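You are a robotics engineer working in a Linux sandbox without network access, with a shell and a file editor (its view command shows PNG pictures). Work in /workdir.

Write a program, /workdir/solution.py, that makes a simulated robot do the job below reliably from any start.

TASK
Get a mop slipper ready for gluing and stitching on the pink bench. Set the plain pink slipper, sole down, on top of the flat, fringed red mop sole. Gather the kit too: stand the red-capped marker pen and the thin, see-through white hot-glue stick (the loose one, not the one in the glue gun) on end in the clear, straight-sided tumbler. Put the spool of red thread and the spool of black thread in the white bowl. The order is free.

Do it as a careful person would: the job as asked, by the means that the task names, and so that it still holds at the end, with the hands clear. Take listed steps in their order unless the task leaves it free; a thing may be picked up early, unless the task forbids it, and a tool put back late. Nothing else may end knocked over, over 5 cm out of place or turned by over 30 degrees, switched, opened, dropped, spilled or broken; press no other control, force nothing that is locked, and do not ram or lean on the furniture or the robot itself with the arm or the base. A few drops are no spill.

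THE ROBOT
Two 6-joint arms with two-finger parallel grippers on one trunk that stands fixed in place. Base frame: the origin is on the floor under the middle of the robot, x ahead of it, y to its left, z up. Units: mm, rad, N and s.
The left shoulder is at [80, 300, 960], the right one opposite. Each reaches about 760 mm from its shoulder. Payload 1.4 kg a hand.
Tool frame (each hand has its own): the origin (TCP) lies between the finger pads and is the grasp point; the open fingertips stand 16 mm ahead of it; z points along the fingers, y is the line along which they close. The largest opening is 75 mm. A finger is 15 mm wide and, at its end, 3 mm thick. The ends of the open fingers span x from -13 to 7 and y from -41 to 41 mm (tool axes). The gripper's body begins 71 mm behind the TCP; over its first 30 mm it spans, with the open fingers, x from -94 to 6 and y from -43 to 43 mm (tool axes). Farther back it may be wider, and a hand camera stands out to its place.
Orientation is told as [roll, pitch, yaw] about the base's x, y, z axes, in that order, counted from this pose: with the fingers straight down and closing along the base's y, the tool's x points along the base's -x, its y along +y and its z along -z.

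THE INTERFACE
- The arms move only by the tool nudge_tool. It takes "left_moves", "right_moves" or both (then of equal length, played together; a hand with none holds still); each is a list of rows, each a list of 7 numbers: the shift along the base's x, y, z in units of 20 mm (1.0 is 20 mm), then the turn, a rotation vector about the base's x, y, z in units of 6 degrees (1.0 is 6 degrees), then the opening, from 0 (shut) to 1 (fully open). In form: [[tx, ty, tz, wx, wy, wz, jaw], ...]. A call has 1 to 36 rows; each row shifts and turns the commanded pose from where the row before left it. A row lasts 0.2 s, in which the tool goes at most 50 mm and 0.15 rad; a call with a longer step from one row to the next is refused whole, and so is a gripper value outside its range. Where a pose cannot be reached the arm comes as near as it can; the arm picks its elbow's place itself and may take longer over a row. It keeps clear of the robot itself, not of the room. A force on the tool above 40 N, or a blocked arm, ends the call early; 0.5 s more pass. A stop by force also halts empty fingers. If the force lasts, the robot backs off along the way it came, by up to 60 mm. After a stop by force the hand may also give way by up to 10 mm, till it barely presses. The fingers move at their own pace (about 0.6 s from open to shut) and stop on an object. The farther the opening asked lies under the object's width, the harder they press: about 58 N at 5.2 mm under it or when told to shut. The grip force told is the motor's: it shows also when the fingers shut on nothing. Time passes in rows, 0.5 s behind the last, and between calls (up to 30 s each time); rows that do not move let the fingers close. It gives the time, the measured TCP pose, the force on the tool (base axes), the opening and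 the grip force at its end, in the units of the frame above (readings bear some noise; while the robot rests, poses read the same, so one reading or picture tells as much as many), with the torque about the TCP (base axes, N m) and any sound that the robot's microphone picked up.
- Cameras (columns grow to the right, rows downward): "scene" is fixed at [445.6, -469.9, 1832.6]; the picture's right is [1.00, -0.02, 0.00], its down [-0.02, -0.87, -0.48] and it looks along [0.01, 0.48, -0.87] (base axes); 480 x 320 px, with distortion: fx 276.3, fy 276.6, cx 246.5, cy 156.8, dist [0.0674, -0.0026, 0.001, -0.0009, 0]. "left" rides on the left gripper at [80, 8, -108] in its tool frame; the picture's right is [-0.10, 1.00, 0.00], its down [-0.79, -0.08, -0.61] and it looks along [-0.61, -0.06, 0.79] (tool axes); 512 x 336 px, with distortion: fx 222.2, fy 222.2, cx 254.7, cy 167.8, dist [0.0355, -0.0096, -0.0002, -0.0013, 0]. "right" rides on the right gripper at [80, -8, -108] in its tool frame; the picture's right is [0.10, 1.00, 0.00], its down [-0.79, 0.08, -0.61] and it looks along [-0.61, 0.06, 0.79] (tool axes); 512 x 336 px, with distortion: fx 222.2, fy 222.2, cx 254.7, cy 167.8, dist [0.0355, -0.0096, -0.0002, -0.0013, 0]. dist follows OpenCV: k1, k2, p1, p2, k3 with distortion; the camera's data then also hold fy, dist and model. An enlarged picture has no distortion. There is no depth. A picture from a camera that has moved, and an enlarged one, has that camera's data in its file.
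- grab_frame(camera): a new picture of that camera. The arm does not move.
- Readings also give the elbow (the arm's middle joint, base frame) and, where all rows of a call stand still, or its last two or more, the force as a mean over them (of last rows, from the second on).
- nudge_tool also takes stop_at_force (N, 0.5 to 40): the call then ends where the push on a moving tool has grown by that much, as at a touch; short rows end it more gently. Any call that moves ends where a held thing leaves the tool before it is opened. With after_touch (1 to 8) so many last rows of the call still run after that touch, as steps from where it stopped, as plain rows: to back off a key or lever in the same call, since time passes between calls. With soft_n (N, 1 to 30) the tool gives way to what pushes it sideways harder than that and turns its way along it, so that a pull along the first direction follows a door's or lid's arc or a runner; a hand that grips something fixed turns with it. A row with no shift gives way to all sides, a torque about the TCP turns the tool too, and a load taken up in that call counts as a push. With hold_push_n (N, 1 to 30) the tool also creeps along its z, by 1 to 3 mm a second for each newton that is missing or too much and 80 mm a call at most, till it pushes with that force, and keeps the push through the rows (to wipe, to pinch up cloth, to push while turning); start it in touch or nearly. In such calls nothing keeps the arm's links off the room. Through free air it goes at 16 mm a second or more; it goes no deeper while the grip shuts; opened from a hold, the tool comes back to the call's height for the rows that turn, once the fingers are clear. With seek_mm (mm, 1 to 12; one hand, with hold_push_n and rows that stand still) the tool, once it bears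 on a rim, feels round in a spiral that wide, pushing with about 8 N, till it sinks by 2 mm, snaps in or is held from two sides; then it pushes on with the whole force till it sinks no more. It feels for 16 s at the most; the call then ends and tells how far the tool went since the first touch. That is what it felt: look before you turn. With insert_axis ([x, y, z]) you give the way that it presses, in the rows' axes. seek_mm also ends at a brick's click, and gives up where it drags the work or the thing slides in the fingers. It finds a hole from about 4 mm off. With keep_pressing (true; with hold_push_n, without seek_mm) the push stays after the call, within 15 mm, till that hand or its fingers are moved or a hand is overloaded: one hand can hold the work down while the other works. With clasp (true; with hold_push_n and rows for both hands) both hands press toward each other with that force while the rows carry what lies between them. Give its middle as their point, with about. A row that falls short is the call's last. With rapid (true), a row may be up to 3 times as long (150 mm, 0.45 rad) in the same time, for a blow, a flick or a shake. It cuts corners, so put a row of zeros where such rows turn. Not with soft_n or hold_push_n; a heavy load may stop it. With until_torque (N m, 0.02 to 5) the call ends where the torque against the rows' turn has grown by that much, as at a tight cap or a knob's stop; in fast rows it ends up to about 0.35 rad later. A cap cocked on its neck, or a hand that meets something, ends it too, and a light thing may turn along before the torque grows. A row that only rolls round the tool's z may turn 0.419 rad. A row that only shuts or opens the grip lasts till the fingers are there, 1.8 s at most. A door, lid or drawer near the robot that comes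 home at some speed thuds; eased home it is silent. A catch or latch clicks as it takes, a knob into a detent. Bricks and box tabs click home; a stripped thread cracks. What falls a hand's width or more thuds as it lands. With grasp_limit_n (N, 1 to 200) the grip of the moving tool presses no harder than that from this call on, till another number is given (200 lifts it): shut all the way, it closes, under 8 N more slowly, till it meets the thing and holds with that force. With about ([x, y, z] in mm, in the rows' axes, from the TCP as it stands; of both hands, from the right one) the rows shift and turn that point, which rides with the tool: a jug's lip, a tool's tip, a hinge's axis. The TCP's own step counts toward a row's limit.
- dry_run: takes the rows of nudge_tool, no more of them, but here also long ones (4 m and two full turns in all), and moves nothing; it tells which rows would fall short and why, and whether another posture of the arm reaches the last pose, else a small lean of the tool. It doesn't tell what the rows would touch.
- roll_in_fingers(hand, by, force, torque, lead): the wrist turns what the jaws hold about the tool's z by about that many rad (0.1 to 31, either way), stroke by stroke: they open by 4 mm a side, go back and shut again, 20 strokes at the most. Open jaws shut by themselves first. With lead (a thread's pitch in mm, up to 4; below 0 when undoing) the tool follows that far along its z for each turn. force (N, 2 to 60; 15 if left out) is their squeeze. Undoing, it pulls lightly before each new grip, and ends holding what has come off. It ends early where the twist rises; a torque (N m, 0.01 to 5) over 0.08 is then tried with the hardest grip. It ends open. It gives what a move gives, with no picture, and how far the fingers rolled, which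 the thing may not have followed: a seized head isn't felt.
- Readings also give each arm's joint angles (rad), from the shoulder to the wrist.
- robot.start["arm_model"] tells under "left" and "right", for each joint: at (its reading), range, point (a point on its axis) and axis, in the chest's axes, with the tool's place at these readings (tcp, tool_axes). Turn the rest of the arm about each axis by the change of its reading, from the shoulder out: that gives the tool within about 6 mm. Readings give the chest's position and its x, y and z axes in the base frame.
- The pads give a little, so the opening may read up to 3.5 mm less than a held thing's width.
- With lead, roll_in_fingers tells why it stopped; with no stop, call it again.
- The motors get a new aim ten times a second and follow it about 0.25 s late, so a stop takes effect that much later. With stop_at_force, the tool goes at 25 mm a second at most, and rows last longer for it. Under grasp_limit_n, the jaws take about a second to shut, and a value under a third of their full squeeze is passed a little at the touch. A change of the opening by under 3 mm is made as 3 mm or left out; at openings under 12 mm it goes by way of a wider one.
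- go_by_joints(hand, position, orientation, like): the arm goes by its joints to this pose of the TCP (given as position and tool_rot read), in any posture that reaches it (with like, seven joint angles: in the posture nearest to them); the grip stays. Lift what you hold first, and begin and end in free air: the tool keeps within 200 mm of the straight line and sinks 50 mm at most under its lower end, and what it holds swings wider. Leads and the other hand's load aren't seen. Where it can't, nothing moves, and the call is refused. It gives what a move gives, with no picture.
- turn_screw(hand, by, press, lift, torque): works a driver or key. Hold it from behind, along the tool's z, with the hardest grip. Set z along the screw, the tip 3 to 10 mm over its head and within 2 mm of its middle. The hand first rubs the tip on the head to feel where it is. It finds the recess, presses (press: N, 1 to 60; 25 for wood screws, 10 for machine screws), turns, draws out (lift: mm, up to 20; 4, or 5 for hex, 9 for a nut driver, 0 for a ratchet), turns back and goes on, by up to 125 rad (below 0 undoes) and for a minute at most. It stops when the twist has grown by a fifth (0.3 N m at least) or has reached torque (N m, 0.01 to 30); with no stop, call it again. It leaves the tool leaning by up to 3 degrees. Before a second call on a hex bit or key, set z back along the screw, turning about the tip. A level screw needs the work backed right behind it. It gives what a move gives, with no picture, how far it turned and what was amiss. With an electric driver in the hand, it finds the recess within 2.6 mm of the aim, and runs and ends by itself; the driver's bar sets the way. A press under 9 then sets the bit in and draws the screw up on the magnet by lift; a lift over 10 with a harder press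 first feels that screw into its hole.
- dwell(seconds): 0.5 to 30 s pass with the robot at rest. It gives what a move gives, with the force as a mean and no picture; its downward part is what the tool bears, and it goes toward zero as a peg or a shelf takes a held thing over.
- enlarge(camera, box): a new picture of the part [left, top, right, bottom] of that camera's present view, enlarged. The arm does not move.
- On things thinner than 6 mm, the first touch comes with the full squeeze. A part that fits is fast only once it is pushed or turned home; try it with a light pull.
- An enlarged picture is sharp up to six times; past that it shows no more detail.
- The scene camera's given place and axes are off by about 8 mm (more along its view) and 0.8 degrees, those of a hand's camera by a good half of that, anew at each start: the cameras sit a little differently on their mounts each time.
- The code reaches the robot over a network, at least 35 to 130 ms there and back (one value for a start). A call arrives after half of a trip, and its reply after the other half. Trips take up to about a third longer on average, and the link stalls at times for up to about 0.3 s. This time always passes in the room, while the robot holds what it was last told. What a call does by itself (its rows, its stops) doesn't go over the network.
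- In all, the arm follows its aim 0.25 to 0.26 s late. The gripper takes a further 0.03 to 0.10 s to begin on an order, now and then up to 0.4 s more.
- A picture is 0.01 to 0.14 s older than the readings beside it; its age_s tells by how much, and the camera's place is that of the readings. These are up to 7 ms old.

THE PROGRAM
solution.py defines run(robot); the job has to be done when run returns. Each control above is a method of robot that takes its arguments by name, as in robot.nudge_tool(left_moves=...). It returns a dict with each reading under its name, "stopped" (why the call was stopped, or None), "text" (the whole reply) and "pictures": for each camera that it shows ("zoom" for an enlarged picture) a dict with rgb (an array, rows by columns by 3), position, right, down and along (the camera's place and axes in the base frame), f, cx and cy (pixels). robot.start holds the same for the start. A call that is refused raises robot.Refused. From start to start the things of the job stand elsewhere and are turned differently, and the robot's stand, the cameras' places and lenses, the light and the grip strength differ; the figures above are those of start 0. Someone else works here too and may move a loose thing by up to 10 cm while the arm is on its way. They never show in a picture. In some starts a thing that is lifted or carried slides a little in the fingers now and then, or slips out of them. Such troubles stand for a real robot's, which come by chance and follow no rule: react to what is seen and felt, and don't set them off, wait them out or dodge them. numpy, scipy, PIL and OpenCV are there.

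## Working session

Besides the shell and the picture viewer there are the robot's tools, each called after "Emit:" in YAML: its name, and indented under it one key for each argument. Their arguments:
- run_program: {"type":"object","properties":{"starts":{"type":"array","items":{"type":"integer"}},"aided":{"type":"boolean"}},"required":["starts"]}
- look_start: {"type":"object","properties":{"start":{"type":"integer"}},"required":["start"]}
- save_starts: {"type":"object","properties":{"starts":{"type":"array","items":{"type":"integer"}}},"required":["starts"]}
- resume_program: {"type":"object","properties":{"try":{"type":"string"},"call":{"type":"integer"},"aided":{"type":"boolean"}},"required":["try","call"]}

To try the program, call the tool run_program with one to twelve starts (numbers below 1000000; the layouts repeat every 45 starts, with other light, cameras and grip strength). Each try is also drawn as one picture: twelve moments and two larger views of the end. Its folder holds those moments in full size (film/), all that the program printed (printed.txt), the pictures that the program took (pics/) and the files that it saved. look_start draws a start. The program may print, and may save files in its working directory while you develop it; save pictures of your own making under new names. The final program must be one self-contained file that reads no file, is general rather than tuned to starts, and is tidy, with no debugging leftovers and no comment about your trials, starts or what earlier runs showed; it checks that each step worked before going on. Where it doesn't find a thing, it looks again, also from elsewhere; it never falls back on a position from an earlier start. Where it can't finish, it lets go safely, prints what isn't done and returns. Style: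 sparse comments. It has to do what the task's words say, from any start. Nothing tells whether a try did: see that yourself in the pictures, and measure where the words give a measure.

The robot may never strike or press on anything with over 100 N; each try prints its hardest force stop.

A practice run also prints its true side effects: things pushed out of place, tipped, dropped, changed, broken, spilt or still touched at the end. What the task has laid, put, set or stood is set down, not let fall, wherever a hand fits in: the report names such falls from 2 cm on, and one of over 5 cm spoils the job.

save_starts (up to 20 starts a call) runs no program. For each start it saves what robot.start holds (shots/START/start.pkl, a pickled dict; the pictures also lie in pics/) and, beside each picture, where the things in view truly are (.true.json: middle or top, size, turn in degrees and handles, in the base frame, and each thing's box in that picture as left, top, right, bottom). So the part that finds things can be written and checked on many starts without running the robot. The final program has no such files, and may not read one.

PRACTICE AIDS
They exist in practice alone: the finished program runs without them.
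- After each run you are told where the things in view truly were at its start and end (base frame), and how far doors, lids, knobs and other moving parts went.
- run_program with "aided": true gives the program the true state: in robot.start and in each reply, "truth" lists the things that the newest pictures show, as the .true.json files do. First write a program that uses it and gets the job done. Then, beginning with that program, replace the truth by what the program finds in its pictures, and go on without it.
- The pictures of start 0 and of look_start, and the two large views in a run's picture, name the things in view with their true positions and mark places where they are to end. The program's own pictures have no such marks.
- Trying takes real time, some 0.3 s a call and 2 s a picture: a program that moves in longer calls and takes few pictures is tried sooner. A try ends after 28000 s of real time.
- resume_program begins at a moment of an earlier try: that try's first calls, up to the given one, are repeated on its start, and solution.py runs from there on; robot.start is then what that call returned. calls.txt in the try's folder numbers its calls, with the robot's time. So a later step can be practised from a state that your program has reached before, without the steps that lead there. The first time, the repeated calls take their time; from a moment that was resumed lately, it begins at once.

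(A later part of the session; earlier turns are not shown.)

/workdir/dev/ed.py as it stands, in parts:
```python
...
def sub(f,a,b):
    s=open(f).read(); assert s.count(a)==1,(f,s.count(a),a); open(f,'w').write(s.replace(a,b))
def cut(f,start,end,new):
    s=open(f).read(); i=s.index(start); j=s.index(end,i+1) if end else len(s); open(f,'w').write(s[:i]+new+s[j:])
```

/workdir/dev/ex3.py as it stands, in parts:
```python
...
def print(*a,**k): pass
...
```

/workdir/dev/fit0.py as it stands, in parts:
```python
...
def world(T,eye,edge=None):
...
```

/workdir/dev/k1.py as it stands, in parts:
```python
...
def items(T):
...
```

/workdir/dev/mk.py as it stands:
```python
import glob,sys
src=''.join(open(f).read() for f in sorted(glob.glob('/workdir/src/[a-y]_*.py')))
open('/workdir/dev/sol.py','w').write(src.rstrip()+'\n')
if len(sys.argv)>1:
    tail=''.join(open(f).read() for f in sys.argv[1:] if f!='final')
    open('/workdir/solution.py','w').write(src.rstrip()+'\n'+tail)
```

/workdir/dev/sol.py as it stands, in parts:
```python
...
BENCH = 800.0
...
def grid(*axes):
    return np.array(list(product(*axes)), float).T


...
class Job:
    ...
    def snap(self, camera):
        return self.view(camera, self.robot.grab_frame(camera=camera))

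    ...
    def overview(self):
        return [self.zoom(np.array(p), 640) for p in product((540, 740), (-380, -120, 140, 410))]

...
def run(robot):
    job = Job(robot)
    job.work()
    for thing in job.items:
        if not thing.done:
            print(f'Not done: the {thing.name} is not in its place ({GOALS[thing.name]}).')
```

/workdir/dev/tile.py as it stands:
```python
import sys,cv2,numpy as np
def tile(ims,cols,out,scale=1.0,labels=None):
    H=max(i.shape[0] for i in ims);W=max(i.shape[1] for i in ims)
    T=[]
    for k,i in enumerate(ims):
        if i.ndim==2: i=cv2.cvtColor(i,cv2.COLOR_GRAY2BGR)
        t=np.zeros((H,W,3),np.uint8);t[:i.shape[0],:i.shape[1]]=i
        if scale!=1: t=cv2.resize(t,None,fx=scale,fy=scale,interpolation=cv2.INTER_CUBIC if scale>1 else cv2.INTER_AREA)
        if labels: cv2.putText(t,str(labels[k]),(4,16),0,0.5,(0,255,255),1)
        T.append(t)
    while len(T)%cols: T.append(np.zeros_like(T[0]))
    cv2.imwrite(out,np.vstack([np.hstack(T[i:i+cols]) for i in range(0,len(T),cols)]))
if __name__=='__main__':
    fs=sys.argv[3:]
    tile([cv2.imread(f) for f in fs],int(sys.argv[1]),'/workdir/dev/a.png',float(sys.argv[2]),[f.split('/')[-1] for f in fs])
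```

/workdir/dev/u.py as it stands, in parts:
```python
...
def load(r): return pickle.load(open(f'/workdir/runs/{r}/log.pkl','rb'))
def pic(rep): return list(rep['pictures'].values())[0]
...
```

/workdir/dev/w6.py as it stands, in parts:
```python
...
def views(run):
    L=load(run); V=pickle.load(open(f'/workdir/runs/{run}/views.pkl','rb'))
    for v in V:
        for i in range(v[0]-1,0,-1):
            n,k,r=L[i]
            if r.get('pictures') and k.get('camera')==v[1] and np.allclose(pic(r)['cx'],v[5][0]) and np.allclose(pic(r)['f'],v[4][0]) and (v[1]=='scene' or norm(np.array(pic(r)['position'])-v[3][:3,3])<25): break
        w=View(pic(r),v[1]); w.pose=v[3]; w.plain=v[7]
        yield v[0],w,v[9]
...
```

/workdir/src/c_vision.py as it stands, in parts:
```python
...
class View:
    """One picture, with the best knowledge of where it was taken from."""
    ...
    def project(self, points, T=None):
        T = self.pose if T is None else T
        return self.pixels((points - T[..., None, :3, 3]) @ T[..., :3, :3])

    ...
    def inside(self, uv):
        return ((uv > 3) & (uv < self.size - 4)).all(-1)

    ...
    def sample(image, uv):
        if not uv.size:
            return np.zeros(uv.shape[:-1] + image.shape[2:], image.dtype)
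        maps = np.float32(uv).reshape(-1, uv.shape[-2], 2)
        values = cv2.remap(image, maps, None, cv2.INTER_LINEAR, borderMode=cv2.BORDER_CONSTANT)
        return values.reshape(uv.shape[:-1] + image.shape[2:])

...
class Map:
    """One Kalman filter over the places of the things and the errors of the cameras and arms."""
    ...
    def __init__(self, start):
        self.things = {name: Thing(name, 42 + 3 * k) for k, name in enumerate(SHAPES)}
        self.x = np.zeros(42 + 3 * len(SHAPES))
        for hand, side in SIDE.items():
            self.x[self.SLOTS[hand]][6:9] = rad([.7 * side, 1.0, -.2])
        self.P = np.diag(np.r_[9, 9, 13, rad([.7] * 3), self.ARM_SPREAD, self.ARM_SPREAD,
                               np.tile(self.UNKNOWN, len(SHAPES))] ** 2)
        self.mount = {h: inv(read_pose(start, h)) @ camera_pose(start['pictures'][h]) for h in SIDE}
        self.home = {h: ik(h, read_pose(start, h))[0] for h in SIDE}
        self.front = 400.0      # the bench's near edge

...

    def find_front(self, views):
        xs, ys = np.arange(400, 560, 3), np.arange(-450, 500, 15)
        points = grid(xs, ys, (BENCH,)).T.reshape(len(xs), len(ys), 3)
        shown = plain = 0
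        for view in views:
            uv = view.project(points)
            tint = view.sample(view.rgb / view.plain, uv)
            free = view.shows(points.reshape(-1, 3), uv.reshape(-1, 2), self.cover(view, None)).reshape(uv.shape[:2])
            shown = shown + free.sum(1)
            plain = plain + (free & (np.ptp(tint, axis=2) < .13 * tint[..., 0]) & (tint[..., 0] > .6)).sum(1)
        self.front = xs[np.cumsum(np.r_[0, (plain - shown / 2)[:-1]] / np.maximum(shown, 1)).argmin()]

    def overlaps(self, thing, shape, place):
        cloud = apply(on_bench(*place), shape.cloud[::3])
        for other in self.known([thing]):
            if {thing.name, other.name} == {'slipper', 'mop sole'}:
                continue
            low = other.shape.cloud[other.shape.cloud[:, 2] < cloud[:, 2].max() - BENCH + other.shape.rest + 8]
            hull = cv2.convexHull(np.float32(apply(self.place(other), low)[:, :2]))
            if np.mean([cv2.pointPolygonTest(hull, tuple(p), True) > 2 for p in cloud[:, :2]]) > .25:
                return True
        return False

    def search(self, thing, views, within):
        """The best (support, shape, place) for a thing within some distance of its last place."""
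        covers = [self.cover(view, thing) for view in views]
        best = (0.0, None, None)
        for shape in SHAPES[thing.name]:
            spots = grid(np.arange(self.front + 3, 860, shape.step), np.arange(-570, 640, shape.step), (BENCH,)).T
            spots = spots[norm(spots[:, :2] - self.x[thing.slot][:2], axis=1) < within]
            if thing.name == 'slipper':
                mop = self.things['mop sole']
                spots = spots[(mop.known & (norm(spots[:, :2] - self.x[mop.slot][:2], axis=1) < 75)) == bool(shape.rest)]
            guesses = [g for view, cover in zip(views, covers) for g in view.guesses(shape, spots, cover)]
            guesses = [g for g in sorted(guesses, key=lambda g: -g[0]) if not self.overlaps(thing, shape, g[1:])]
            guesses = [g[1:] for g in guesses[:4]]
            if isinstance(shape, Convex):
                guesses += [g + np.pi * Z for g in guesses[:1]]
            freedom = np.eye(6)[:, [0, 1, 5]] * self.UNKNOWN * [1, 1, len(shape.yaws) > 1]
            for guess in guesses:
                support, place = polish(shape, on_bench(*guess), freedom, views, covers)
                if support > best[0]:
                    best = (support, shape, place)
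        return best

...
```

```bash
cd /workdir; cat src/e_job.py; cat dev/x10.py; cat dev/ed.py; cat dev/s.py; cat dev/n.sh
```

```text
# ---------------------------------------------------------------- the job

class Job:
    # Vantage points of the right hand (x, y, z, pitch, roll); the left hand's are mirrored.
    VANTAGES = [(400, -250, 995, 14, 0), (480, -170, 990, 27, 30), (490, -360, 990, 27, -35), (515, -250, 995, 14, 0)]
    FURTHER = [(450, -200, 1090, 25, 0), (480, -60, 990, 30, -20), (560, -250, 1000, 40, 60), (480, -450, 990, 30, 10),
               (330, -250, 990, 5, 0)]
    ENTRY = {'bowl': 66, 'tumbler': 115, 'mop sole': 45}

    def __init__(self, robot):
        self.robot = robot
        self.world = Map(robot.start)
        self.planner = Planner(self.world)
        self.arms = {hand: Arm(robot, hand, self.world) for hand in SIDE}
        self.items = [self.world.things[name] for name in GOALS]
        self.plain = {}

    def goal(self, thing):
        return self.world.things[GOALS[thing.name]]

    # ---- looking

    def view(self, camera, reply):
        view = View(next(iter(reply['pictures'].values())), camera)
        if camera in SIDE:
            view.joints = self.arms[camera].q
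        view.pose = self.world.eye(view, self.world.x)
        for arm in self.arms.values():
            if arm.held and camera in (arm.hand, 'scene'):
                view.paint(view.robot, apply(arm.tool @ arm.grip, arm.held.shape.cloud), 5, 254)
            if camera == arm.hand:
                for points, _ in gripper_parts(arm.gap)[:3]:
                    view.paint(view.robot, apply(arm.tool, points), 3, 255)
            elif camera == 'scene':
                for points, padding in gripper_parts(arm.gap):
                    view.paint(view.robot, apply(arm.tool, points), padding + 4, 255)
                joints = skeleton(arm.hand, arm.q)
                view.paint(view.robot, joints[:2], 55, 255)
                view.paint(view.robot, joints[1:], 55, 255)
                view.paint(view.robot, joints[2] - [[0], [75]] * jacobian(arm.hand, arm.q)[3:, 4], 45, 255)
        if camera not in self.plain:
            uv = view.project(grid(np.arange(520, 850, 15), np.arange(-450, 500, 15), (BENCH,)).T)
            uv = uv[view.inside(uv)]
            self.plain[camera] = np.median(view.sample(view.rgb, uv[view.sample(view.robot, uv) == 0]), 0)
        view.plain = self.plain[camera]
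        return view

    def snap(self, camera):
        return self.view(camera, self.robot.grab_frame(camera=camera))

    def zoom(self, point, width, height=35):
        """The scene camera's enlarged view round a point over the bench."""
        wide = View(self.robot.start['pictures']['scene'], 'scene')
        wide.pose = self.world.eye(wide, self.world.x)
        point = np.r_[point[:2], BENCH + height]
        half = max(40, width / 2 * wide.scale(point)) * np.array([1, 2 / 3])
        middle = np.clip(wide.project(point[None])[0], half, wide.size - half)
        return self.view('scene', self.robot.enlarge(camera='scene', box=np.r_[middle - half, middle + half].tolist()))

    def close_up(self, thing):
        return self.zoom(self.world.x[thing.slot], 640 if isinstance(thing.shape, Convex) else 480,
                         110 if thing.name == 'tumbler' else 35)

    def overview(self):
        return [self.zoom(np.array(p), 640) for p in product((540, 740), (-380, -120, 140, 410))]

    def locate(self, thing, views):
        """Searches round a thing's last place, and all over the bench once that has failed."""
        near = self.world.x[thing.slot].any() and (thing.searches < 2 or thing.stowed is not None)
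        support, shape, place = self.world.search(thing, views, 280 if near else np.inf)
        if support > thing.proof:
            self.world.put(thing, shape, place, 8)

    def review(self, views, *targets):
        """Takes pictures into the map and follows up things that have left their place.

        Gives the things that it has lost track of, each with the share of its place that was in view.
        """
        seen = [self.world.fuse(view) for view in views]
        astray = {}
        for thing in self.world.known():
            support, share = np.array([s.get(thing, (0, 0)) for s in seen]).T
            support, share = support @ share / max(share.sum(), 1e-6), share.sum()
            enough = .15 if share < .35 else .93 if thing in targets else min(.3 if targets else .5, thing.proof)
            if share < .15 or support > enough:
                continue
            better, shape, place = self.world.search(thing, views, 140 if support < .7 else 25)
            if better > max(thing.proof, support + .03):
                self.world.put(thing, shape, place, 6)
                for view in views:
                    self.world.fuse(view)
            elif support < min(.3, thing.proof / 2):
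                astray[thing] = share
        return astray

    def take_stock(self, views, *targets):
        for thing, share in self.review(views, *targets).items():
            thing.known = share < .6

    def look_around(self):
        views = self.overview()
        self.take_stock(views)
        for thing in self.world.things.values():
            if not thing.known and not thing.done and all(thing is not arm.held for arm in self.arms.values()):
                self.locate(thing, views)

    def vantage(self, arm, x, y, z, pitch, roll):
        point = np.array([x, -y * SIDE[arm.hand], z], float)
        T = pose(point, pointing(bearing(arm.hand, point), rad(pitch), -rad(roll) * SIDE[arm.hand]))
        self.travel(arm, T)
        return self.snap(arm.hand)

    def survey(self):
        for arm in self.arms.values():
            if arm.tool[2, 3] < BENCH + 120:
                arm.go(shifted(arm.tool, [-60, 0, 80]), 30)
            self.park(arm)
        self.snap('scene')
        views = self.overview()
        self.world.find_front(views)
        self.world.front -= 25
        for thing in self.world.things.values():
            self.locate(thing, views)
        for view in views:
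            self.world.fuse(view)
        for arm in self.arms.values():
            views = [self.vantage(arm, *v) for v in self.VANTAGES]
            self.world.fuse_fingertips(views, arm.gap)
            self.take_stock(views)
            for thing in self.world.things.values():
                if not thing.known:
                    self.locate(thing, views)
            self.park(arm)
        self.world.find_front(self.overview()[:4])

    def find(self, thing):
        """Looks for a thing with the arms out of the way, and then from each hand."""
        thing.searches += 1
        self.look_around()
        for arm in sorted(self.arms.values(), key=lambda a: -SIDE[a.hand] * self.world.x[thing.slot][1]):
            for vantage in self.VANTAGES + self.FURTHER:
                if thing.known or thing.done:
                    break
                view = self.vantage(arm, *vantage)
                self.review([view])
                self.locate(thing, [view])
                thing.done = thing in self.items and self.world.in_place(thing, view)
            self.park(arm)
        if thing.stowed is not None and not thing.done:
            self.check(thing)

    def check(self, thing):
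        """Sees whether a thing is where it belongs, or else where it is."""
        if not thing.known and thing.stowed is None:
            self.look_around()
        goal = self.goal(thing)
        views = [self.close_up(goal)]
        if thing.known and norm((self.world.x[thing.slot] - self.world.x[goal.slot])[:2]) > 60:
            views.append(self.close_up(thing))
        self.take_stock(views, thing, goal)
        thing.done = self.world.in_place(thing, views[0], expected=thing.done or thing.searches > 0)

    # ---- handling

    def travel(self, arm, T):
        arm.follow(self.planner.route(arm, T))

    def park(self, arm):
        T = pose((235, 300 * SIDE[arm.hand], 975), pointing(0, 0))
        if norm(arm.tool[:3, 3] - T[:3, 3]) > 40:
            self.travel(arm, T)

    def rise(self, arm, height, pace=12):
        arm.go(self.planner.raised(arm.hand, arm.tool, height), pace)

    def look(self, arm, target):
        """Brings the target's place and a held pen's grip up to date."""
        views = [self.close_up(target)]
        if target.name != 'tumbler':
            views.insert(0, self.snap(arm.hand))
        for thing in self.review(views, target):
            # A doubt that a look from afar has once cleared up is put down to glare or a hidden view.
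            if not thing.doubted and norm(self.world.x[thing.slot][:2] - arm.tool[:2, 3]) < 250:
                thing.doubted = True
                raise Setback(f'the {thing.name} is not where it was')
        if target.name == 'tumbler' and arm.tool[2, 3] > BENCH + 190:
            support, grip = self.world.in_hand(arm.held, arm.tool, arm.grip, views[0])
            if support > .5:
                arm.grip = grip

    def last_look(self, arm, target, move):
        """The planned pose, corrected by a look from close by."""
        before = self.world.place(target)
        self.look(arm, target)
        after = self.world.place(target)
        if norm(after[:3, 3] - before[:3, 3]) > 10 or (after[:3, 0] @ before[:3, 0] < .98):
            raise Setback(f'the {target.name} has moved')
        return after @ inv(before) @ move.pose

    def approach(self, arm, target, plan, height):
        """Hovers over the planned pose until a fresh look at the target agrees with the plan."""
        move = None
        for attempt in range(5):
            self.planner.favoured = move and move.pose
            move = plan()
            self.planner.favoured = None
            if move is None:
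                raise Setback(f'no way to reach the {target.name}')
            hover = self.planner.raised(arm.hand, shifted(move.pose, height * (move.entry - Z)), height)
            twist = twist_between(arm.tool, hover)
            if not arm.held and arm.jaw != move.gap:
                arm.set_jaw(move.gap)
            if attempt and norm(twist[:3]) < 30 and norm(twist[3:]) < .25:
                arm.go(hover, within=2)
                return move
            self.travel(arm, hover)
            self.look(arm, target)
        raise Setback(f'the {target.name} does not keep its place')

    def take(self, arm, thing, aside):
        move = self.approach(arm, thing, lambda: self.planner.taking(arm, thing, aside), 70)
        above = thing.shape.cloud[:, 2].max() + BENCH + 6 - apply(move.pose, 16 * Z)[0, 2]
        arm.go(self.planner.raised(arm.hand, move.pose, above), within=2)
        T = self.last_look(arm, thing, move)
        arm.go(self.planner.raised(arm.hand, T, above), within=1.2)
        if thing.name == 'glue stick':
            arm.go(shifted(T, -4 * Z), 6, touching=True)
        else:
            arm.go(T, 7, within=2, touching=True)
        grip = inv(T) @ self.world.place(thing)
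        self.world.loosen(thing, 8)
        arm.shut()
        if abs(arm.gap - 2 * thing.shape.radius + 1) > 4.5 if isinstance(thing.shape, Lathe) else arm.gap < 15:
            raise Setback(f'the fingers missed the {thing.name}')
        arm.held, arm.grip = thing, shifted(grip, (inv(arm.tool) @ T)[:3, 3] * [1, 0, 1])
        thing.known, thing.stowed = False, None
        self.rise(arm, 45, 10)

    def set_down(self, arm, thing, aside):
        def plan():
            return self.planner.setting(arm.hand, thing, arm.grip, aside)

        goal = self.goal(thing)
        if aside:
            move = plan()
            if move is None:
                raise Setback(f'no room for the {thing.name}')
            self.travel(arm, self.planner.raised(arm.hand, move.pose, 45))
        elif goal.known:
            move = self.approach(arm, goal, plan, self.ENTRY[goal.name])
        else:
            raise Setback(f'the {goal.name} is not to be seen')
        arm.go(shifted(move.pose, 12 * move.entry), 12, within=1.5)
        T = move.pose if aside else self.last_look(arm, goal, move)
        try:
            arm.go(T, 5, touching=True)
        except Setback:
            if not arm.held or norm(arm.tool[:3, 3] - T[:3, 3]) > 18:
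                raise
        self.let_go(arm, move.gap, None if aside else goal)

    def let_go(self, arm, gap, goal=None):
        thing, place, arm.held = arm.held, arm.tool @ arm.grip, None
        if goal is None:
            self.world.put(thing, thing.shape if thing.shape.lying else SHAPES[thing.name][0], place, 8)
        elif goal.name == 'mop sole':
            self.world.put(thing, SHAPES[thing.name][1], place, 8)
        else:
            thing.stowed = shifted(place, -self.world.place(goal)[:3, 3])
        arm.set_jaw(gap)
        self.rise(arm, 65)

    def deliver(self, arm, thing, aside):
        self.take(arm, thing, aside)
        lifted = arm.tool
        for attempt in range(4):
            try:
                return self.set_down(arm, thing, aside or attempt == 3)
            except Setback:
                if not arm.held:
                    raise
                self.rise(arm, max(20, lifted[2, 3] + 160 * (GOALS[thing.name] == 'tumbler') + 30 - arm.tool[2, 3]))
                self.travel(arm, lifted)
                self.look_around()
        arm.go(shifted(lifted, -45 * Z), 7, touching=True)
        self.let_go(arm, arm.opening)

    def draw(self, arm, thing):
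        move = self.approach(arm, thing, lambda: self.planner.drawing(arm, thing), 50)
        arm.go(self.planner.raised(arm.hand, move.pose, 18), within=2)
        pressed = shifted(self.last_look(arm, thing, move), -6 * Z)
        self.world.x[thing.slot][:2] += move.haul[:2]
        self.world.loosen(thing, 20)
        arm.follow(np.vstack([arm.line(arm.tool, pressed, 4), arm.line(pressed, shifted(pressed, move.haul), 4)]), True)
        self.rise(arm, 45)

    def withdraw(self, arm):
        """Lets go where the hand is, if it is down among the things, and parks."""
        for _ in range(3):
            try:
                if arm.held:
                    low = apply(arm.tool @ arm.grip, arm.held.shape.cloud)[:, 2].min()
                    arm.go(shifted(arm.tool, (BENCH - low) * Z), 7, touching=True)
                    self.let_go(arm, arm.opening)
                if arm.jaw == 0:
                    arm.set_jaw(arm.opening if arm.gap > 2 else 14)
                if arm.tool[2, 3] < BENCH + 80:
                    self.rise(arm, 50)
                return self.park(arm)
            except (Setback, self.robot.Refused):
                continue

    def step(self):
        """Sees to one thing. False when nothing more can be done."""
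        pending = [t for t in self.items if not t.done and t.tries < 7]
        wanted = [t for t in self.world.things.values() if t in pending or (pending and t not in self.items)]
        for thing in wanted:
            if not thing.known and not thing.done and not thing.searches:
                self.find(thing)
        choice = self.planner.choose(self.arms.values(), [t for t in pending if t.known and self.goal(t).known])
        if choice is None:
            missing = [t for t in wanted if not t.known and not t.done and t.searches < 2]
            for thing in missing[:1]:
                self.find(thing)
            return bool(missing)
        arm, thing, means = choice
        thing.tries += 1
        with suppress(Setback):
            if means == 'draw':
                self.draw(arm, thing)
            else:
                self.deliver(arm, thing, means == 'aside')
        self.withdraw(arm)
        self.check(thing)
        return True

    def still_holds(self):
        """Looks once more at all that was done."""
        done = [t for t in self.items if t.done]
        for thing in done:
            self.check(thing)
        return all(t.done for t in done)

    def work(self):
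        surveyed = False
        for _ in range(40):
            try:
                if not surveyed:
                    self.survey()
                    surveyed = True
                if not self.step() and self.still_holds():
                    break
            except (Setback, self.robot.Refused):
                for arm in self.arms.values():
                    self.withdraw(arm)


def run(robot):
    job = Job(robot)
    job.work()
    for thing in job.items:
        if not thing.done:
            print(f'Not done: the {thing.name} is not in its place ({GOALS[thing.name]}).')
from u import *
from v import getview
import glob
from multiprocessing import Pool
def one(f):
    cv2.setNumThreads(1);run=f.split('/')[-2];L=load(run);V=pickle.load(open(f,'rb'));W=Map(L[0][2]);c=V[0][0];vs=[]
    for n,k,r in L[:c]:
        if n=='enlarge': w=View(pic(r),'scene');w.plain=V[0][7];vs.append(w)
    W.find_front(vs);a=W.front
    t={t['name']:t for t in L[0][2]['truth']};d=[v for k,v in t.items() if 'drawer' in k]
    return run[9:],a,round(d[0]['centre'][0]-220) if d else None
if __name__=='__main__':
    print(' '.join('%s:%s/%s'%o for o in Pool(2).map(one,sorted(glob.glob('/workdir/runs/0[12][790]_*/views.pkl')))))
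import re
A,B,C,D,J=['/workdir/src/'+f for f in('a_geom.py','b_shapes.py','c_vision.py','d_arm.py','e_job.py')]
def sub(f,a,b):
    s=open(f).read(); assert s.count(a)==1,(f,s.count(a),a); open(f,'w').write(s.replace(a,b))
def cut(f,start,end,new):
    s=open(f).read(); i=s.index(start); j=s.index(end,i+1) if end else len(s); open(f,'w').write(s[:i]+new+s[j:])
"""verdict per run: python3 dev/s.py PREFIX"""
import sys,glob,pickle,re,numpy as np
def verdict(d):
    L=pickle.load(open(d+'/log.pkl','rb')); N=open(d+'/notes.txt').read()
    out=[];bad=[]
    T=L[-1][2].get('truth') or []
    g=lambda n:[t for t in T if t['name']==n]
    xy=lambda a,b:np.hypot(*(np.array(a['centre'])-b['centre'])[:2])
    if T:
        try:
            s,m=g('right-foot plain slipper')[0],g('mop sole')[0]
            dy=(s['yaw']-m['yaw']+180)%360-180
            out.append('sl %2.0f/%4.0f/%d'%(xy(s,m),dy,s['tilt']))
            if xy(s,m)>25 or min(abs(dy),180-abs(dy))>15 or s['tilt']>8 or not 812<s['foot_top_z'][0]<820: bad.append('slipper')
        except IndexError: bad.append('slipper?')
        b=g('white bowl')
        for s in g('thread spool'):
            out.append('sp %2.0f/%2d'%(xy(s,b[0]),s['tilt']))
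            if xy(s,b[0])>60 or s['foot_top_z'][0]>850: bad.append('spool')
        if len(g('thread spool'))<2: bad.append('spool?')
        t=g('tumbler')
        for n in('marker pen','glue stick'):
            if (not g(n) or not t): (out if n=='glue stick' and 'glue' not in open(d+'/printed.txt').read() else bad).append(n[:2]+'?');continue
            s=g(n)[0]; out.append('%s %2.0f/%d/%.0f'%(n[:2],xy(s,t[0]),s['tilt'],s['foot_top_z'][0]-800))
            if xy(s,t[0])>30 or s['tilt']<45 or s['foot_top_z'][0]>830 or t[0]['tilt']>5: bad.append(n)
    sb=re.findall(r'SETBACK in \w+ (.*)',N)
    pr=open(d+'/printed.txt').read().strip().replace('\n','; ')
    return '%-14s %s | %s | t%.0f %s %s %s %s'%(d.split('/')[-1],'OK ' if T and not bad else 'BAD '+','.join(bad) if T else '?',' '.join(out),L[-1][2].get('t',0) or next(r['t'] for n,k,r in L[::-1] if 't' in r),re.findall(r'cpu \d+',N)[-1],'CRASH' if 'Traceback' in N else '',[x[:40] for x in sb] or '',pr[:90])
if __name__=='__main__':
    for p in sys.argv[1:]:
        for d in sorted(glob.glob('/workdir/runs/%s_*'%p),key=lambda d:int(d.split('start')[-1])):
            try: print(verdict(d))
            except FileNotFoundError: print(d,'no log')
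#!/bin/bash
# n.sh RUN from-pattern count
awk -v p="$2" -v n="${3:-20}" 'f==0 && $0~p {f=1} f&&c++<n' /workdir/runs/$1/notes.txt | sed -e 's/  */ /g; s/\[ /[/g; s/ \]/]/g; s/\.0\b//g; s/ n=None//; s/ -> *$//' | cut -c1-${4:-200}
```

```bash
cd /workdir/dev; python3 s.py 020; grep -n "search glue" ../runs/020_start11/notes.txt | cut -c1-170 | head -30; cat u.py; cat v.py
```

```text
020_start0     OK  | sl  4/   0/0 sp 24/ 0 sp 17/90 ma 12/90/9 gl 16/81/8 | t344 cpu 82   
020_start1     OK  | sl  3/-179/0 sp 19/ 0 sp 16/ 0 ma 14/74/8 gl  8/79/7 | t455 cpu 148  ['the tumbler is not where it was'] 
020_start5     OK  | sl  5/-180/0 sp 22/ 0 sp 22/ 0 ma  7/90/9 gl  6/73/7 | t434 cpu 130   
020_start6     OK  | sl  5/  -1/0 sp 18/ 0 sp 21/ 0 ma 11/90/9 gl  6/103/7 | t448 cpu 160  ['the slipper has gone', 'the red spool has gone', 'the red spool has gone', 'the bowl is not where it was'] 
020_start8     OK  | sl  2/   1/0 sp 15/ 0 sp 17/ 0 ma  9/90/9 gl? | t396 cpu 102  ['the marker has moved'] 
020_start10    OK  | sl  8/  -1/0 sp 17/ 0 sp 17/ 0 ma  9/90/9 gl? | t349 cpu 109  ['the tumbler is not where it was'] 
020_start11    OK  | sl  4/   0/0 sp 23/ 0 sp  4/ 0 ma 17/81/7 gl 18/95/8 | t645 cpu 201  ['the glue stick has gone', 'the glue stick has gone'] Not done: the glue stick is not in its place (tumbler).; Not done: the marker is not in it
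020_start35    OK  | sl  5/  -3/0 sp 17/ 0 sp 17/ 0 ma  9/90/9 gl 15/74/8 | t391 cpu 91   
020_start36    OK  | sl  7/   0/0 sp 19/ 0 sp 12/ 0 ma  6/90/9 gl 14/87/8 | t388 cpu 117   
020_start37    OK  | sl  3/-180/0 sp 15/ 0 sp 13/ 0 ma  7/90/9 gl 15/75/8 | t515 cpu 153  ['the marker has moved'] 
020_start38    OK  | sl  8/   0/0 sp 19/ 0 sp 17/ 0 ma 18/90/9 gl 11/71/8 | t468 cpu 129   Not done: the marker is not in its place (tumbler).
/workdir/runs/020_start40 no log
import sys,pickle,time,os
sys.path.insert(0,'/workdir/dev')
from sol import *
from tile import tile
np.set_printoptions(precision=2,suppress=True,linewidth=200)
def load(r): return pickle.load(open(f'/workdir/runs/{r}/log.pkl','rb'))
def pic(rep): return list(rep['pictures'].values())[0]
NAMES={'white bowl':'bowl','right-foot plain slipper':'slipper','marker pen':'marker','mop sole':'mop sole','tumbler':'tumbler','glue stick':'glue stick'}
def truths(T):
    o={}
    for t in T:
        n=NAMES.get(t['name'])
        if t['name']=='thread spool': n='spool1' if 'spool0' in o else 'spool0'
        if n: o[n]=np.r_[t['centre'][:2],rad(t['yaw'])]
    return o
def show(view,items,k=2):
    im=cv2.resize(np.uint8(view.rgb[:,:,::-1]),None,fx=k,fy=k,interpolation=cv2.INTER_CUBIC)
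    for shape,T,cover in items:
        pts,uv,n,w,_=view.outline(shape,T,view.robot if cover is None else cover)
        if len(uv)<1: continue
        r=view.response(uv,n,w,1.5*shape.rough*view.scale(T[:3,3]))
        for u,a in zip(uv,r): cv2.circle(im,tuple(np.int32(((u+.5)*k-.5)*8)),9,(0,255,0) if a>.4 else (255,0,0),-1,cv2.LINE_AA,3)
    return im
def benchcol(view):
    G=grid(np.arange(520,850,15),np.arange(-450,500,15),(BENCH,)).T
    uv=view.project(G);uv=uv[view.inside(uv)];uv=uv[view.sample(view.robot,uv)==0]
    return np.float32(np.median(view.sample(view.rgb,uv),0))
def P(p): return pose((p[0],p[1],BENCH),turn(Z,p[2]))
"""overlay of fused views: python3 dev/v.py RUN call call ... (call = number in notes of the fuse line; picks camera by suffix e.g. 59r 59s)"""
from u import *
def getview(run,call,cam,nth=-1):
    L=load(run); V=pickle.load(open(f'/workdir/runs/{run}/views.pkl','rb'))
    v=[v for v in V if v[0]==call and v[1][0]==cam][nth]
    for i in range(call-1,0,-1):
        n,k,r=L[i]
        if r.get('pictures') and k.get('camera')==v[1] and np.allclose(pic(r)['cx'],v[5][0]) and np.allclose(pic(r)['f'],v[4][0]): break
    w=View(pic(r),v[1]); w.pose=v[3]; w.plain=v[7]
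    return w,v[9],r
if __name__=='__main__':
    ims=[]
    for a in sys.argv[2:]:
        w,things,r=getview(sys.argv[1],int(a[:-1]),a[-1])
        im=show(w,[(SHAPES[n][k],P(x),None) for n,(k,x) in things.items()],int(os.environ.get('K',2)))
        cv2.putText(im,a,(5,20),0,.7,(255,255,0),2); ims.append(im)
    h=max(i.shape[0] for i in ims);w=max(i.shape[1] for i in ims)
    ims=[cv2.copyMakeBorder(i,0,h-i.shape[0],0,w-i.shape[1],0) for i in ims]
    c=int(os.environ.get('C',2)); ims+=[ims[0]*0]*(-len(ims)%c) if len(ims)>1 else []
    cv2.imwrite('/workdir/dev/a.png',np.vstack([np.hstack(ims[i:i+c]) for i in range(0,len(ims),c)]))
```

```bash
cd /workdir/dev; python3 - <<'E'
import json,glob,numpy as np
rows=[]
for s in range(45):
    f=glob.glob('/workdir/shots/%d/pics/*scene*.true.json'%s)[0]
    T=json.load(open(f))
    T=T if isinstance(T,list) else T.get('things',T)
    if s==0: print(T[:2])
    xs={t['name'][:6]:t['centre'][0] for t in T if t['name'] in('right-foot plain slipper','white bowl','marker pen','thread spool','glue stick','tumbler','mop sole')}
    d=[t for t in T if 'drawer' in t['name']]
    print(s, round(d[0]['centre'][0]-220) if d else None, min(xs.values()), end=' | ')
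E
```

```text
[{'name': 'thread spool', 'centre': [632.0, -146.0, 821.0], 'size': [28.0, 28.0, 43.0], 'yaw': -132.0, 'tilt': 0, 'foot_top_z': [800.0, 843.0], 'box': [290, 203, 299, 213]}, {'name': 'white bowl', 'centre': [646.0, 20.0, 831.0], 'size': [150.0, 146.0, 61.0], 'yaw': -93.0, 'tilt': 0, 'foot_top_z': [800.0, 861.0], 'box': [275, 147, 314, 183]}]
0 450 495.0 | 1 450 508.0 | 2 500 540.0 | 3 450 518.0 | 4 450 504.0 | 5 450 490.0 | 6 450 521.0 | 7 450 500.0 | 8 450 490.0 | 9 500 534.0 | 10 500 564.0 | 11 500 560.0 | 12 450 490.0 | 13 450 520.0 | 14 450 505.0 | 15 450 482.0 | 16 450 480.0 | 17 450 532.0 | 18 500 527.0 | 19 450 516.0 | 20 450 486.0 | 21 450 464.0 | 22 450 480.0 | 23 450 486.0 | 24 450 505.0 | 25 500 524.0 | 26 450 479.0 | 27 450 466.0 | 28 500 548.0 | 29 500 540.0 | 30 450 510.0 | 31 450 505.0 | 32 450 478.0 | 33 450 496.0 | 34 450 498.0 | 35 450 515.0 | 36 450 500.0 | 37 450 506.0 | 38 450 499.0 | 39 450 466.0 | 40 450 508.0 | 41 450 463.0 | 42 450 490.0 | 43 450 466.0 | 44 450 463.0 | 
```

```bash
cd /workdir/dev; grep -n "glue" ../runs/020_start11/notes.txt | sed -e 's/  */ /g' | cut -c1-150 | head -40
```

```text
12: 14 search [glue stick,inf] -> [0.91,lying,[ 573.3 -261. 800. ]] 
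13: 14 fuse [scene] -> bowl:[1.00,0.32] marke:[0.97,1.00] red s:[0.83,1.00] black:[0.91,1.00] tumbl:[0.96,1.00] glue :[0.95,1.00] 
14: 14 fuse [scene] -> bowl:[1.00,1.00] slipp:[0.96,0.71] red s:[0.84,1.00] black:[0.91,1.00] tumbl:[0.96,0.86] glue :[0.93,1.00] 
17: 14 fuse [scene] -> bowl:[1.00,0.34] marke:[0.97,1.00] red s:[0.83,1.00] black:[0.90,1.00] tumbl:[0.95,1.00] glue :[0.95,1.00] 
18: 14 fuse [scene] -> bowl:[1.00,1.00] slipp:[0.98,0.62] red s:[0.85,1.00] black:[0.90,1.00] tumbl:[0.96,1.00] glue :[0.95,1.00] 
26: 22 fuse [left] -> mop s:[0.46,0.68] bowl:[1.00,0.18] slipp:[0.66,1.00] red s:[0.98,0.86] black:[0.91,0.86] glue :[0.80,1.00] 
36: 31 fuse [right] -> mop s:[0.89,0.54] bowl:[1.00,0.29] slipp:[1.00,0.49] marke:[0.84,1.00] black:[0.93,1.00] glue :[1.00,1.00] 
37: 31 fuse [right] -> mop s:[0.95,0.30] bowl:[1.00,0.83] slipp:[0.93,0.78] marke:[0.77,1.00] red s:[0.96,1.00] black:[0.90,1.00] glue :[0.99,1.00] 
38: 31 fuse [right] -> slipp:[1.00,0.24] marke:[0.94,1.00] red s:[0.99,1.00] black:[0.93,0.82] glue :[1.00,1.00] 
39: 31 fuse [right] -> mop s:[0.99,0.35] bowl:[1.00,0.30] slipp:[0.93,0.57] marke:[0.86,1.00] red s:[0.95,1.00] black:[0.93,1.00] tumbl:[0.46,1.00] gl
44: mop s [702.2 313.8 0.4] bowl [684.7 -25.7 0. ] slipp [653.9 156.3 -0. ] marke [ 588.8 -393.9 -38.7] red s [564.8 -94.6 0. ] black [ 584.9 -160.1 0
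95: 66 fuse [scene] -> bowl:[0.97,0.89] red s:[0.65,0.64] black:[0.70,1.00] tumbl:[0.91,0.42] glue :[0.99,0.48] 
102: 71 fuse [right] -> slipp:[1.00,0.15] red s:[0.79,1.00] black:[0.84,1.00] glue :[0.53,0.10] 
103: 71 fuse [scene] -> bowl:[0.99,0.86] black:[0.66,1.00] tumbl:[0.91,0.42] glue :[0.99,0.48] 
140: 92 fuse [right] -> bowl:[1.00,0.65] slipp:[0.84,0.61] black:[0.76,1.00] glue :[1.00,0.10] 
141: 92 fuse [scene] -> bowl:[0.98,0.42] black:[0.75,0.59] tumbl:[0.95,0.67] glue :[0.97,1.00] 
148: 96 fuse [right] -> bowl:[1.00,0.28] slipp:[0.93,0.47] black:[0.64,1.00] glue :[1.00,1.00] 
149: 96 fuse [scene] -> bowl:[1.00,0.41] tumbl:[0.95,0.67] glue :[0.93,1.00] 
181:117 taking [right,glue stick,False] -> Move(c2.7 p[ 543.8 -218.2 816. ] pitch0 gap35) 
182:117 choose -> [right,glue stick,direct] 
183:117 taking [right,glue stick,False] -> Move(c2.7 p[ 543.8 -218.2 816. ] pitch0 gap35) 
186:122 fuse [right] -> bowl:[1.00,0.55] glue :[1.00,0.81] 
187:122 fuse [scene] -> bowl:[1.00,0.29] marke:[0.98,0.57] tumbl:[0.94,0.58] glue :[0.96,1.00] 
188:122 look [right,glue stick] -> 
189:122 taking [right,glue stick,False] -> Move(c5.8 p[ 543. -218.5 816. ] pitch0 gap35) 
191:123 approach [right,glue stick,f,70] -> Move(c5.8 p[ 543. -218.5 816. ] pitch0 gap35) 
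193:126 fuse [right] -> bowl:[1.00,0.33] glue :[0.99,0.79] 
194:126 fuse [scene] -> bowl:[0.98,0.29] marke:[0.98,0.57] tumbl:[0.94,0.58] glue :[0.96,1.00] 
195:126 look [right,glue stick] -> 
196:126 last_look [right,glue stick,Move(c5.8 p[ 543. -218.5 816. ] pitch0 gap35)] -> [ 542.9 -218.4 816. ] 
202:133 take [right,glue stick,False] -> 
217:142 set_down [right,glue stick,False] -> 
218:142 deliver [right,glue stick,False] -> 
222:144 in_tumbler [glue stick,scene] -> [0.39,[ 754.8 -187. 858. ]] 
223:144 in_place [glue stick,scene] -> False 
232:152 search [glue stick,280] -> [0.64,lying,[ 824.8 -166.7 800. ]] 
236:154 search [glue stick,280] -> [0.53,lying,[ 444.7 -485. 800. ]] 
237:154 in_tumbler [glue stick,right] -> [0.07,[ 755.9 -179.7 859.1]] 
238:154 in_place [glue stick,right] -> False 
241:156 search [glue stick,280] -> [0.51,lying,[ 479.7 -343.5 800. ]] 
```

```bash
cd /workdir/dev; grep -n "search \[glue" ../runs/020_start11/notes.txt | sed -e 's/  */ /g' | cut -c1-150 | head -40; grep -h "search \[" ../runs/0[12]*/notes.txt | sed -e 's/[][,]/ /g' | awk '{for(i=1;i<=NF;i++) if($i=="->") {s=$(i+1); x=$(i+3); if (s>0.55 && x<470) print}}' | head -20
```

```text
12: 14 search [glue stick,inf] -> [0.91,lying,[ 573.3 -261. 800. ]] 
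232:152 search [glue stick,280] -> [0.64,lying,[ 824.8 -166.7 800. ]] 
236:154 search [glue stick,280] -> [0.53,lying,[ 444.7 -485. 800. ]] 
241:156 search [glue stick,280] -> [0.51,lying,[ 479.7 -343.5 800. ]] 
246:158 search [glue stick,280] -> [0.83,lying,[ 482.5 -225.9 800. ]] 
258:163 search [glue stick,140] -> [0.48,lying,[ 576.7 -127.3 800. ]] 
401:238 search [glue stick,280] -> [0.47,lying,[ 496.7 -470.1 800. ]] 
405:240 search [glue stick,280] -> [0.54,lying,[ 445.7 -486.4 800. ]] 
410:242 search [glue stick,280] -> [0.49,lying,[ 478.3 -344.1 800. ]] 
415:244 search [glue stick,280] -> [0.84,lying,[ 483.1 -225.5 800. ]] 
427:249 search [glue stick,140] -> [0.40,lying,[ 575.9 -150.3 800. ]] 
458:263 search [glue stick,280] -> [0.43,lying,[ 497.4 -207.7 800. ]] 
462:265 search [glue stick,280] -> [0.54,lying,[ 444.9 -485.2 800. ]] 
491:278 search [glue stick,280] -> [0.45,lying,[ 496.7 -475.4 800. ]] 
495:280 search [glue stick,280] -> [0.53,lying,[ 444.5 -485.1 800. ]] 
173 search  glue stick None 140  ->  0.59 lying  447.4 618.3 800.    
179 search  glue stick None 140  ->  0.60 lying  452.7 439.6 800.    
200 search  glue stick None 140  ->  0.60 lying  452.2 439.6 800.    
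285 search  glue stick None 140  ->  0.59 lying  451.4 439.4 800.    
132 search  red spool 280  ->  0.65 S  459.6 171.1 800.    
181 search  red spool 280  ->  0.61 S  459.7 171.3 800.    
219 search  red spool 280  ->  0.83 S  462.  167.3 800.    
 20 search  glue stick 140  ->  0.61 lying  438.8 -63.4 800.    
 14 search  glue stick inf  ->  0.83 lying   468.4 -158.   800.    
148 search  glue stick 25  ->  0.90 lying   463.6 -161.7  800.    
154 search  glue stick 25  ->  0.88 lying   463.9 -160.9  800.    
 14 search  glue stick inf  ->  0.90 lying   453.6 -159.9  800.    
 14 search  glue stick inf  ->  0.87 lying   463.  -175.6  800.    
105 search  glue stick 25  ->  0.91 lying   465.9 -164.   800.    
 14 search  glue stick inf  ->  0.87 lying   463.  -175.6  800.    
 86 search  glue stick 25  ->  0.88 lying   465.8 -164.   800.    
 95 search  glue stick 25  ->  0.88 lying   465.1 -212.2  800.    
 20 search  glue stick 280  ->  0.58 lying   422.6 -119.6  800.    
 14 search  marker inf  ->  0.88 lying   444.2 -189.1  800.    
155 search  marker 25  ->  0.82 lying   465.3 -171.8  800.    
```

```bash
cd /workdir/dev; cat > x11.py <<'E'
from u import *
import glob
from multiprocessing import Pool
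def one(f):
    cv2.setNumThreads(1);run=f.split('/')[-2];L=load(run);V=pickle.load(open(f,'rb'));c=V[0][0];vs=[]
    zs=[r for n,k,r in L[:c] if n=='enlarge']
    for r,v in zip(zs,V):
        w=View(pic(r),'scene');w.plain=v[7];w.pose=v[3];vs.append(w)
    xs, ys = np.arange(400, 560, 10), np.arange(-450, 500, 15)
    points = grid(xs, ys, (BENCH,)).T.reshape(len(xs), len(ys), 3)
    T=[]
    for view in vs[:4]:
        uv=view.project(points); t=view.sample(view.rgb/view.plain,uv); t[~view.inside(uv)]=np.nan; T.append(t)
    T=np.concatenate(T,1); m=np.nanmedian(T,1)
    t={t['name']:t for t in L[0][2]['truth']};d=[v for k,v in t.items() if 'drawer' in k]
    return run[9:]+' %s '%(round(d[0]['centre'][0]-220) if d else None)+' '.join('%2.0f/%2.0f'%(10*a[0],10*a[1:].mean()/a[0]) for a in m)
if __name__=='__main__':
    print('\n'.join(Pool(2).map(one,sorted(glob.glob('/workdir/runs/0[12][790]_*/views.pkl')))))
E
python3 x11.py
```

```text
0 450  7/11  7/11  7/11  7/11  7/11  8/10 11/10 11/10 11/10 11/10 10/10 10/10 10/10 10/10 10/10 10/10
16 450  7/10  6/10  7/10  6/10  6/10  6/10  8/11 10/10 10/11 10/11 10/11 10/10 10/10 10/11 10/11 10/11
18 500  6/10  6/10  6/10  6/10  6/10  6/10  6/10  6/10  6/10  6/10  8/11 10/10 10/10 10/10 10/10 10/10
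25 500  6/10  6/10  6/11  6/10  6/10  5/10  6/11  6/10  6/11  6/11 11/10 11/10 10/10 10/10 10/10 10/10
26 450  6/10  6/10  6/10  6/10  6/10  6/10 10/10 10/10 10/10 10/10 10/10  9/10 10/10 10/10  9/10 10/10
27 450  6/10  6/10  5/10  5/10 10/10 10/10 10/10 10/10 10/10 10/10 10/10 10/10 10/10 10/10 10/10 10/10
28 500  5/11  5/11  5/11  5/10  4/10  4/10  4/10  4/10  4/10  3/10  6/ 9 10/10 11/10 11/10 11/10 10/10
29 500  6/11  6/11  6/11  6/11  6/11  6/11  6/11  7/11  6/11  7/10 10/10 10/10 10/10 10/10 10/10 10/10
30 450  7/11  6/11  6/11  6/11  8/ 9 11/10 11/10 11/10 11/10 11/10 11/10 11/10 11/10 11/10 11/10 11/10
31 450  6/10  6/10  6/10  6/10  6/ 9 11/10 11/10 11/10 11/10 11/10 10/10 10/10 10/10 10/10 10/10 10/10
32 450  6/11  6/11  6/11  6/11  6/11  7/10 10/10 10/10 10/10 10/10 10/10 10/10 10/10 10/10 10/10 10/10
33 450  6/11  5/11  5/10  4/11  4/11  4/10  6/ 8 10/10 10/10 10/10 10/10 10/10 10/10 10/10 10/10 10/10
34 450  7/13  7/13  7/13  7/13  7/13  8/12  9/10  9/11  9/11  9/11  9/11  9/11  9/11  9/11  9/11  9/11
13 450  5/11  4/10  4/10  4/10  4/ 9  8/ 9 11/10 10/10 10/10 10/10 10/10 10/10 10/10 10/10 10/11 10/11
16 450  7/10  6/10  7/10  6/10  6/10  6/10  8/11 10/10 10/11 10/10 10/11 10/10 10/10 10/11 10/11 10/11
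17 450  6/10  6/11  6/11  6/11  7/11  6/10 10/10 11/10 11/10 10/10 10/10 10/10 10/10 10/10 10/10 10/10
18 500  6/10  6/10  6/10  6/10  6/10  6/10  6/10  6/10  6/10  6/10  8/11 11/10 10/10 10/10 10/10 10/10
20 450  6/10  6/11  6/11  5/10  6/11  6/11  6/10 10/10 10/10 10/10 10/10 10/10 10/10  9/11  9/10 10/10
22 450  6/10  5/11  6/10 10/10 10/10 10/10 10/10 10/10 10/10 10/10 10/10 10/10 10/10 10/10  9/10  9/10
25 500  6/10  6/10  6/11  6/10  6/10  5/11  6/11  6/10  6/11  6/11 11/10 11/10 10/10 10/10 10/10 10/10
29 500  6/11  6/11  6/11  6/11  6/11  6/11  6/11  7/11  6/11  7/10 10/10 10/10 10/10 10/10 10/10 10/10
32 450  6/11  6/11  6/11  6/11  6/11  7/10 10/10 10/10 10/10 10/10 10/10 10/10 10/10 10/10 10/10 10/10
34 450  7/13  7/13  7/13  7/13  7/13  8/12  9/10  9/11  9/11  9/11  9/11  9/11  9/11  9/11  9/11  9/11
0 450  7/11  7/11  7/11  7/11  7/11  8/10 11/10 11/10 11/10 11/10 10/10 10/10 10/10 10/10 10/10 10/10
1 450  6/10  6/10  6/10  6/10  6/10  7/ 9 10/ 9 10/ 9 10/ 9 10/ 9 10/ 9 10/ 9  9/10  9/10  9/10  9/10
10 500  6/10  6/10  6/10  6/10  6/10  6/10  6/11  6/10  6/11  6/10 10/10 10/10 10/10 10/10 10/10 10/11
11 500  7/11  7/11  7/11  7/11  7/11  7/11  7/11  7/11  7/11  6/11  7/11  6/10 10/10 10/10 10/10 10/10
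35 450  6/11  6/10  6/10 10/10 11/10 11/10 11/10 11/10 11/10 10/10 10/10 10/10 10/10 10/10 10/10 10/10
36 450  7/13  7/13  7/13  7/13  7/13  7/13  7/13  7/13 11/10 10/10 10/10 10/10 10/10 10/11 10/11 10/11
37 450  7/12  7/12  7/12  7/12  7/12 10/10 10/10 10/10 10/10 10/10 10/10 10/10 10/10 10/10  9/11  9/11
38 450  5/11  6/10  6/11  6/11 10/11 11/11 11/11 11/11 11/11 11/11 11/11 11/11 11/11 11/11 11/11 10/11
5 450  6/11  6/12  6/11  6/11 10/11 10/10 10/10 10/10 10/10 10/10 10/11 10/11 10/11 10/11 10/11 10/11
6 450  7/13  7/13  6/12  6/12 10/10 10/10  9/10  9/10  9/10 10/10  9/10 10/10  9/10  9/10  9/10  9/11
8 450  6/11  6/10  5/10  6/10  6/10  6/10  8/12 10/10 10/10 10/10  9/11  9/11  9/11  9/11  9/11 10/10
```

```bash
cd /workdir/dev; python3 - <<'E'
from ed import *
cut(C,"    def find_front(","    def overlaps(",'''    def find_front(self, view):
        """Finds the bench's near edge, where the picture brightens most along x."""
        xs = np.arange(420, 540, 2)
        uv = view.project(grid(xs, np.arange(-450, 500, 15), (BENCH,)).T.reshape(len(xs), -1, 3))
        light = np.median(view.sample(view.rgb[..., 0], uv), 1)
        self.front = xs[np.argmax(light[6:] - light[:-6]) + 3]

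''')
sub(C,"self.front = 400.0      # the bench's near edge","self.front = 420.0      # the bench's near edge")
sub(C,"np.arange(self.front + 3, 860, shape.step)","np.arange(self.front - 4, 860, shape.step)")
sub(J,"""        self.world.find_front(views)
        self.world.front -= 25
""","")
sub(J,"self.world.find_front(self.overview()[:4])","self.world.find_front(self.snap('scene'))")
E
python3 mk.py; cat > x10.py <<'E'
from u import *
import glob
def one(f):
    run=f.split('/')[-2];L=load(run);V=pickle.load(open(f,'rb'));W=Map(L[0][2])
    v=[v for v in V if v[1]=='scene' and v[0]>30][0]
    r=next(r for n,k,r in L if n=='grab_frame' and k['camera']=='scene')
    w=View(pic(r),'scene');w.pose=v[3]
    W.find_front(w);a=W.front
    t={t['name']:t for t in L[0][2]['truth']};d=[v for k,v in t.items() if 'drawer' in k]
    return run[9:],a-round(d[0]['centre'][0]-220)
print(' '.join('%s:%s'%one(f) for f in sorted(glob.glob('/workdir/runs/0[12][790]_*/views.pkl'))))
E
python3 x10.py; cat q3.py; cat q3.txt | grep -i -B0 "fail" | cut -c1-300
```

```text
0:-2 16:4 18:2 25:0 26:2 27:-2 28:2 29:0 30:2 31:0 32:2 33:0 34:0 13:0 16:4 17:2 18:2 20:4 22:-2 25:0 29:0 32:2 34:0 0:0 1:0 10:0 11:4 35:-4 36:2 37:0 38:-2 5:-4 6:-2 8:2
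"""planner sim with one thing moved at random"""
from q1 import *
def job(a):
    s,seed=a;rng=np.random.default_rng(seed);info=[]
    def move(m):
        for _ in range(200):
            t=list(m.things.values())[rng.integers(8)];ang=rng.uniform(0,6.283);d=rng.uniform(55,100)*np.array([np.cos(ang),np.sin(ang),0])
            others=np.vstack([apply(m.place(o),o.shape.cloud) for o in m.known([t])])[:,:2];tree=cKDTree(others);c=apply(m.place(t),t.shape.cloud)
            if min(tree.query((c+k*d)[:,:2])[0].min() for k in np.linspace(.1,1,10))<8: continue
            x=(c+d)[:,0];y=(c+d)[:,1]
            front=450 if min(m.x[o.slot][0] for o in m.known())<500 else 470
            if x.min()<front-10 or y.min()<-560 or y.max()>600: continue
            m.x[t.slot][:2]+=d[:2];info.append('%s %s->%s'%(t.name,d[:2].round(),m.x[t.slot][:2].round()));return
    return sim(s,move)+' seed %d '%seed+info[0]
if __name__=='__main__':
    for o in Pool(2).imap(job,[(k%45,k) for k in range(int(sys.argv[1]),int(sys.argv[2]))]): print(o,flush=True)
28 s g | bl 9+1 p54r38>p49r5 m FAIL ['red spool'] 22s seed 73 tumbler [-22.  63.]->[ 632. -159.]
--
 9 s bL g m FAIL ['red spool'] 12s seed 99 red spool [ 81. -14.]->[ 837. -110.]
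--
16 s b g m FAIL ['red spool'] 11s seed 106 red spool [59. 15.]->[ 772. -147.]
```

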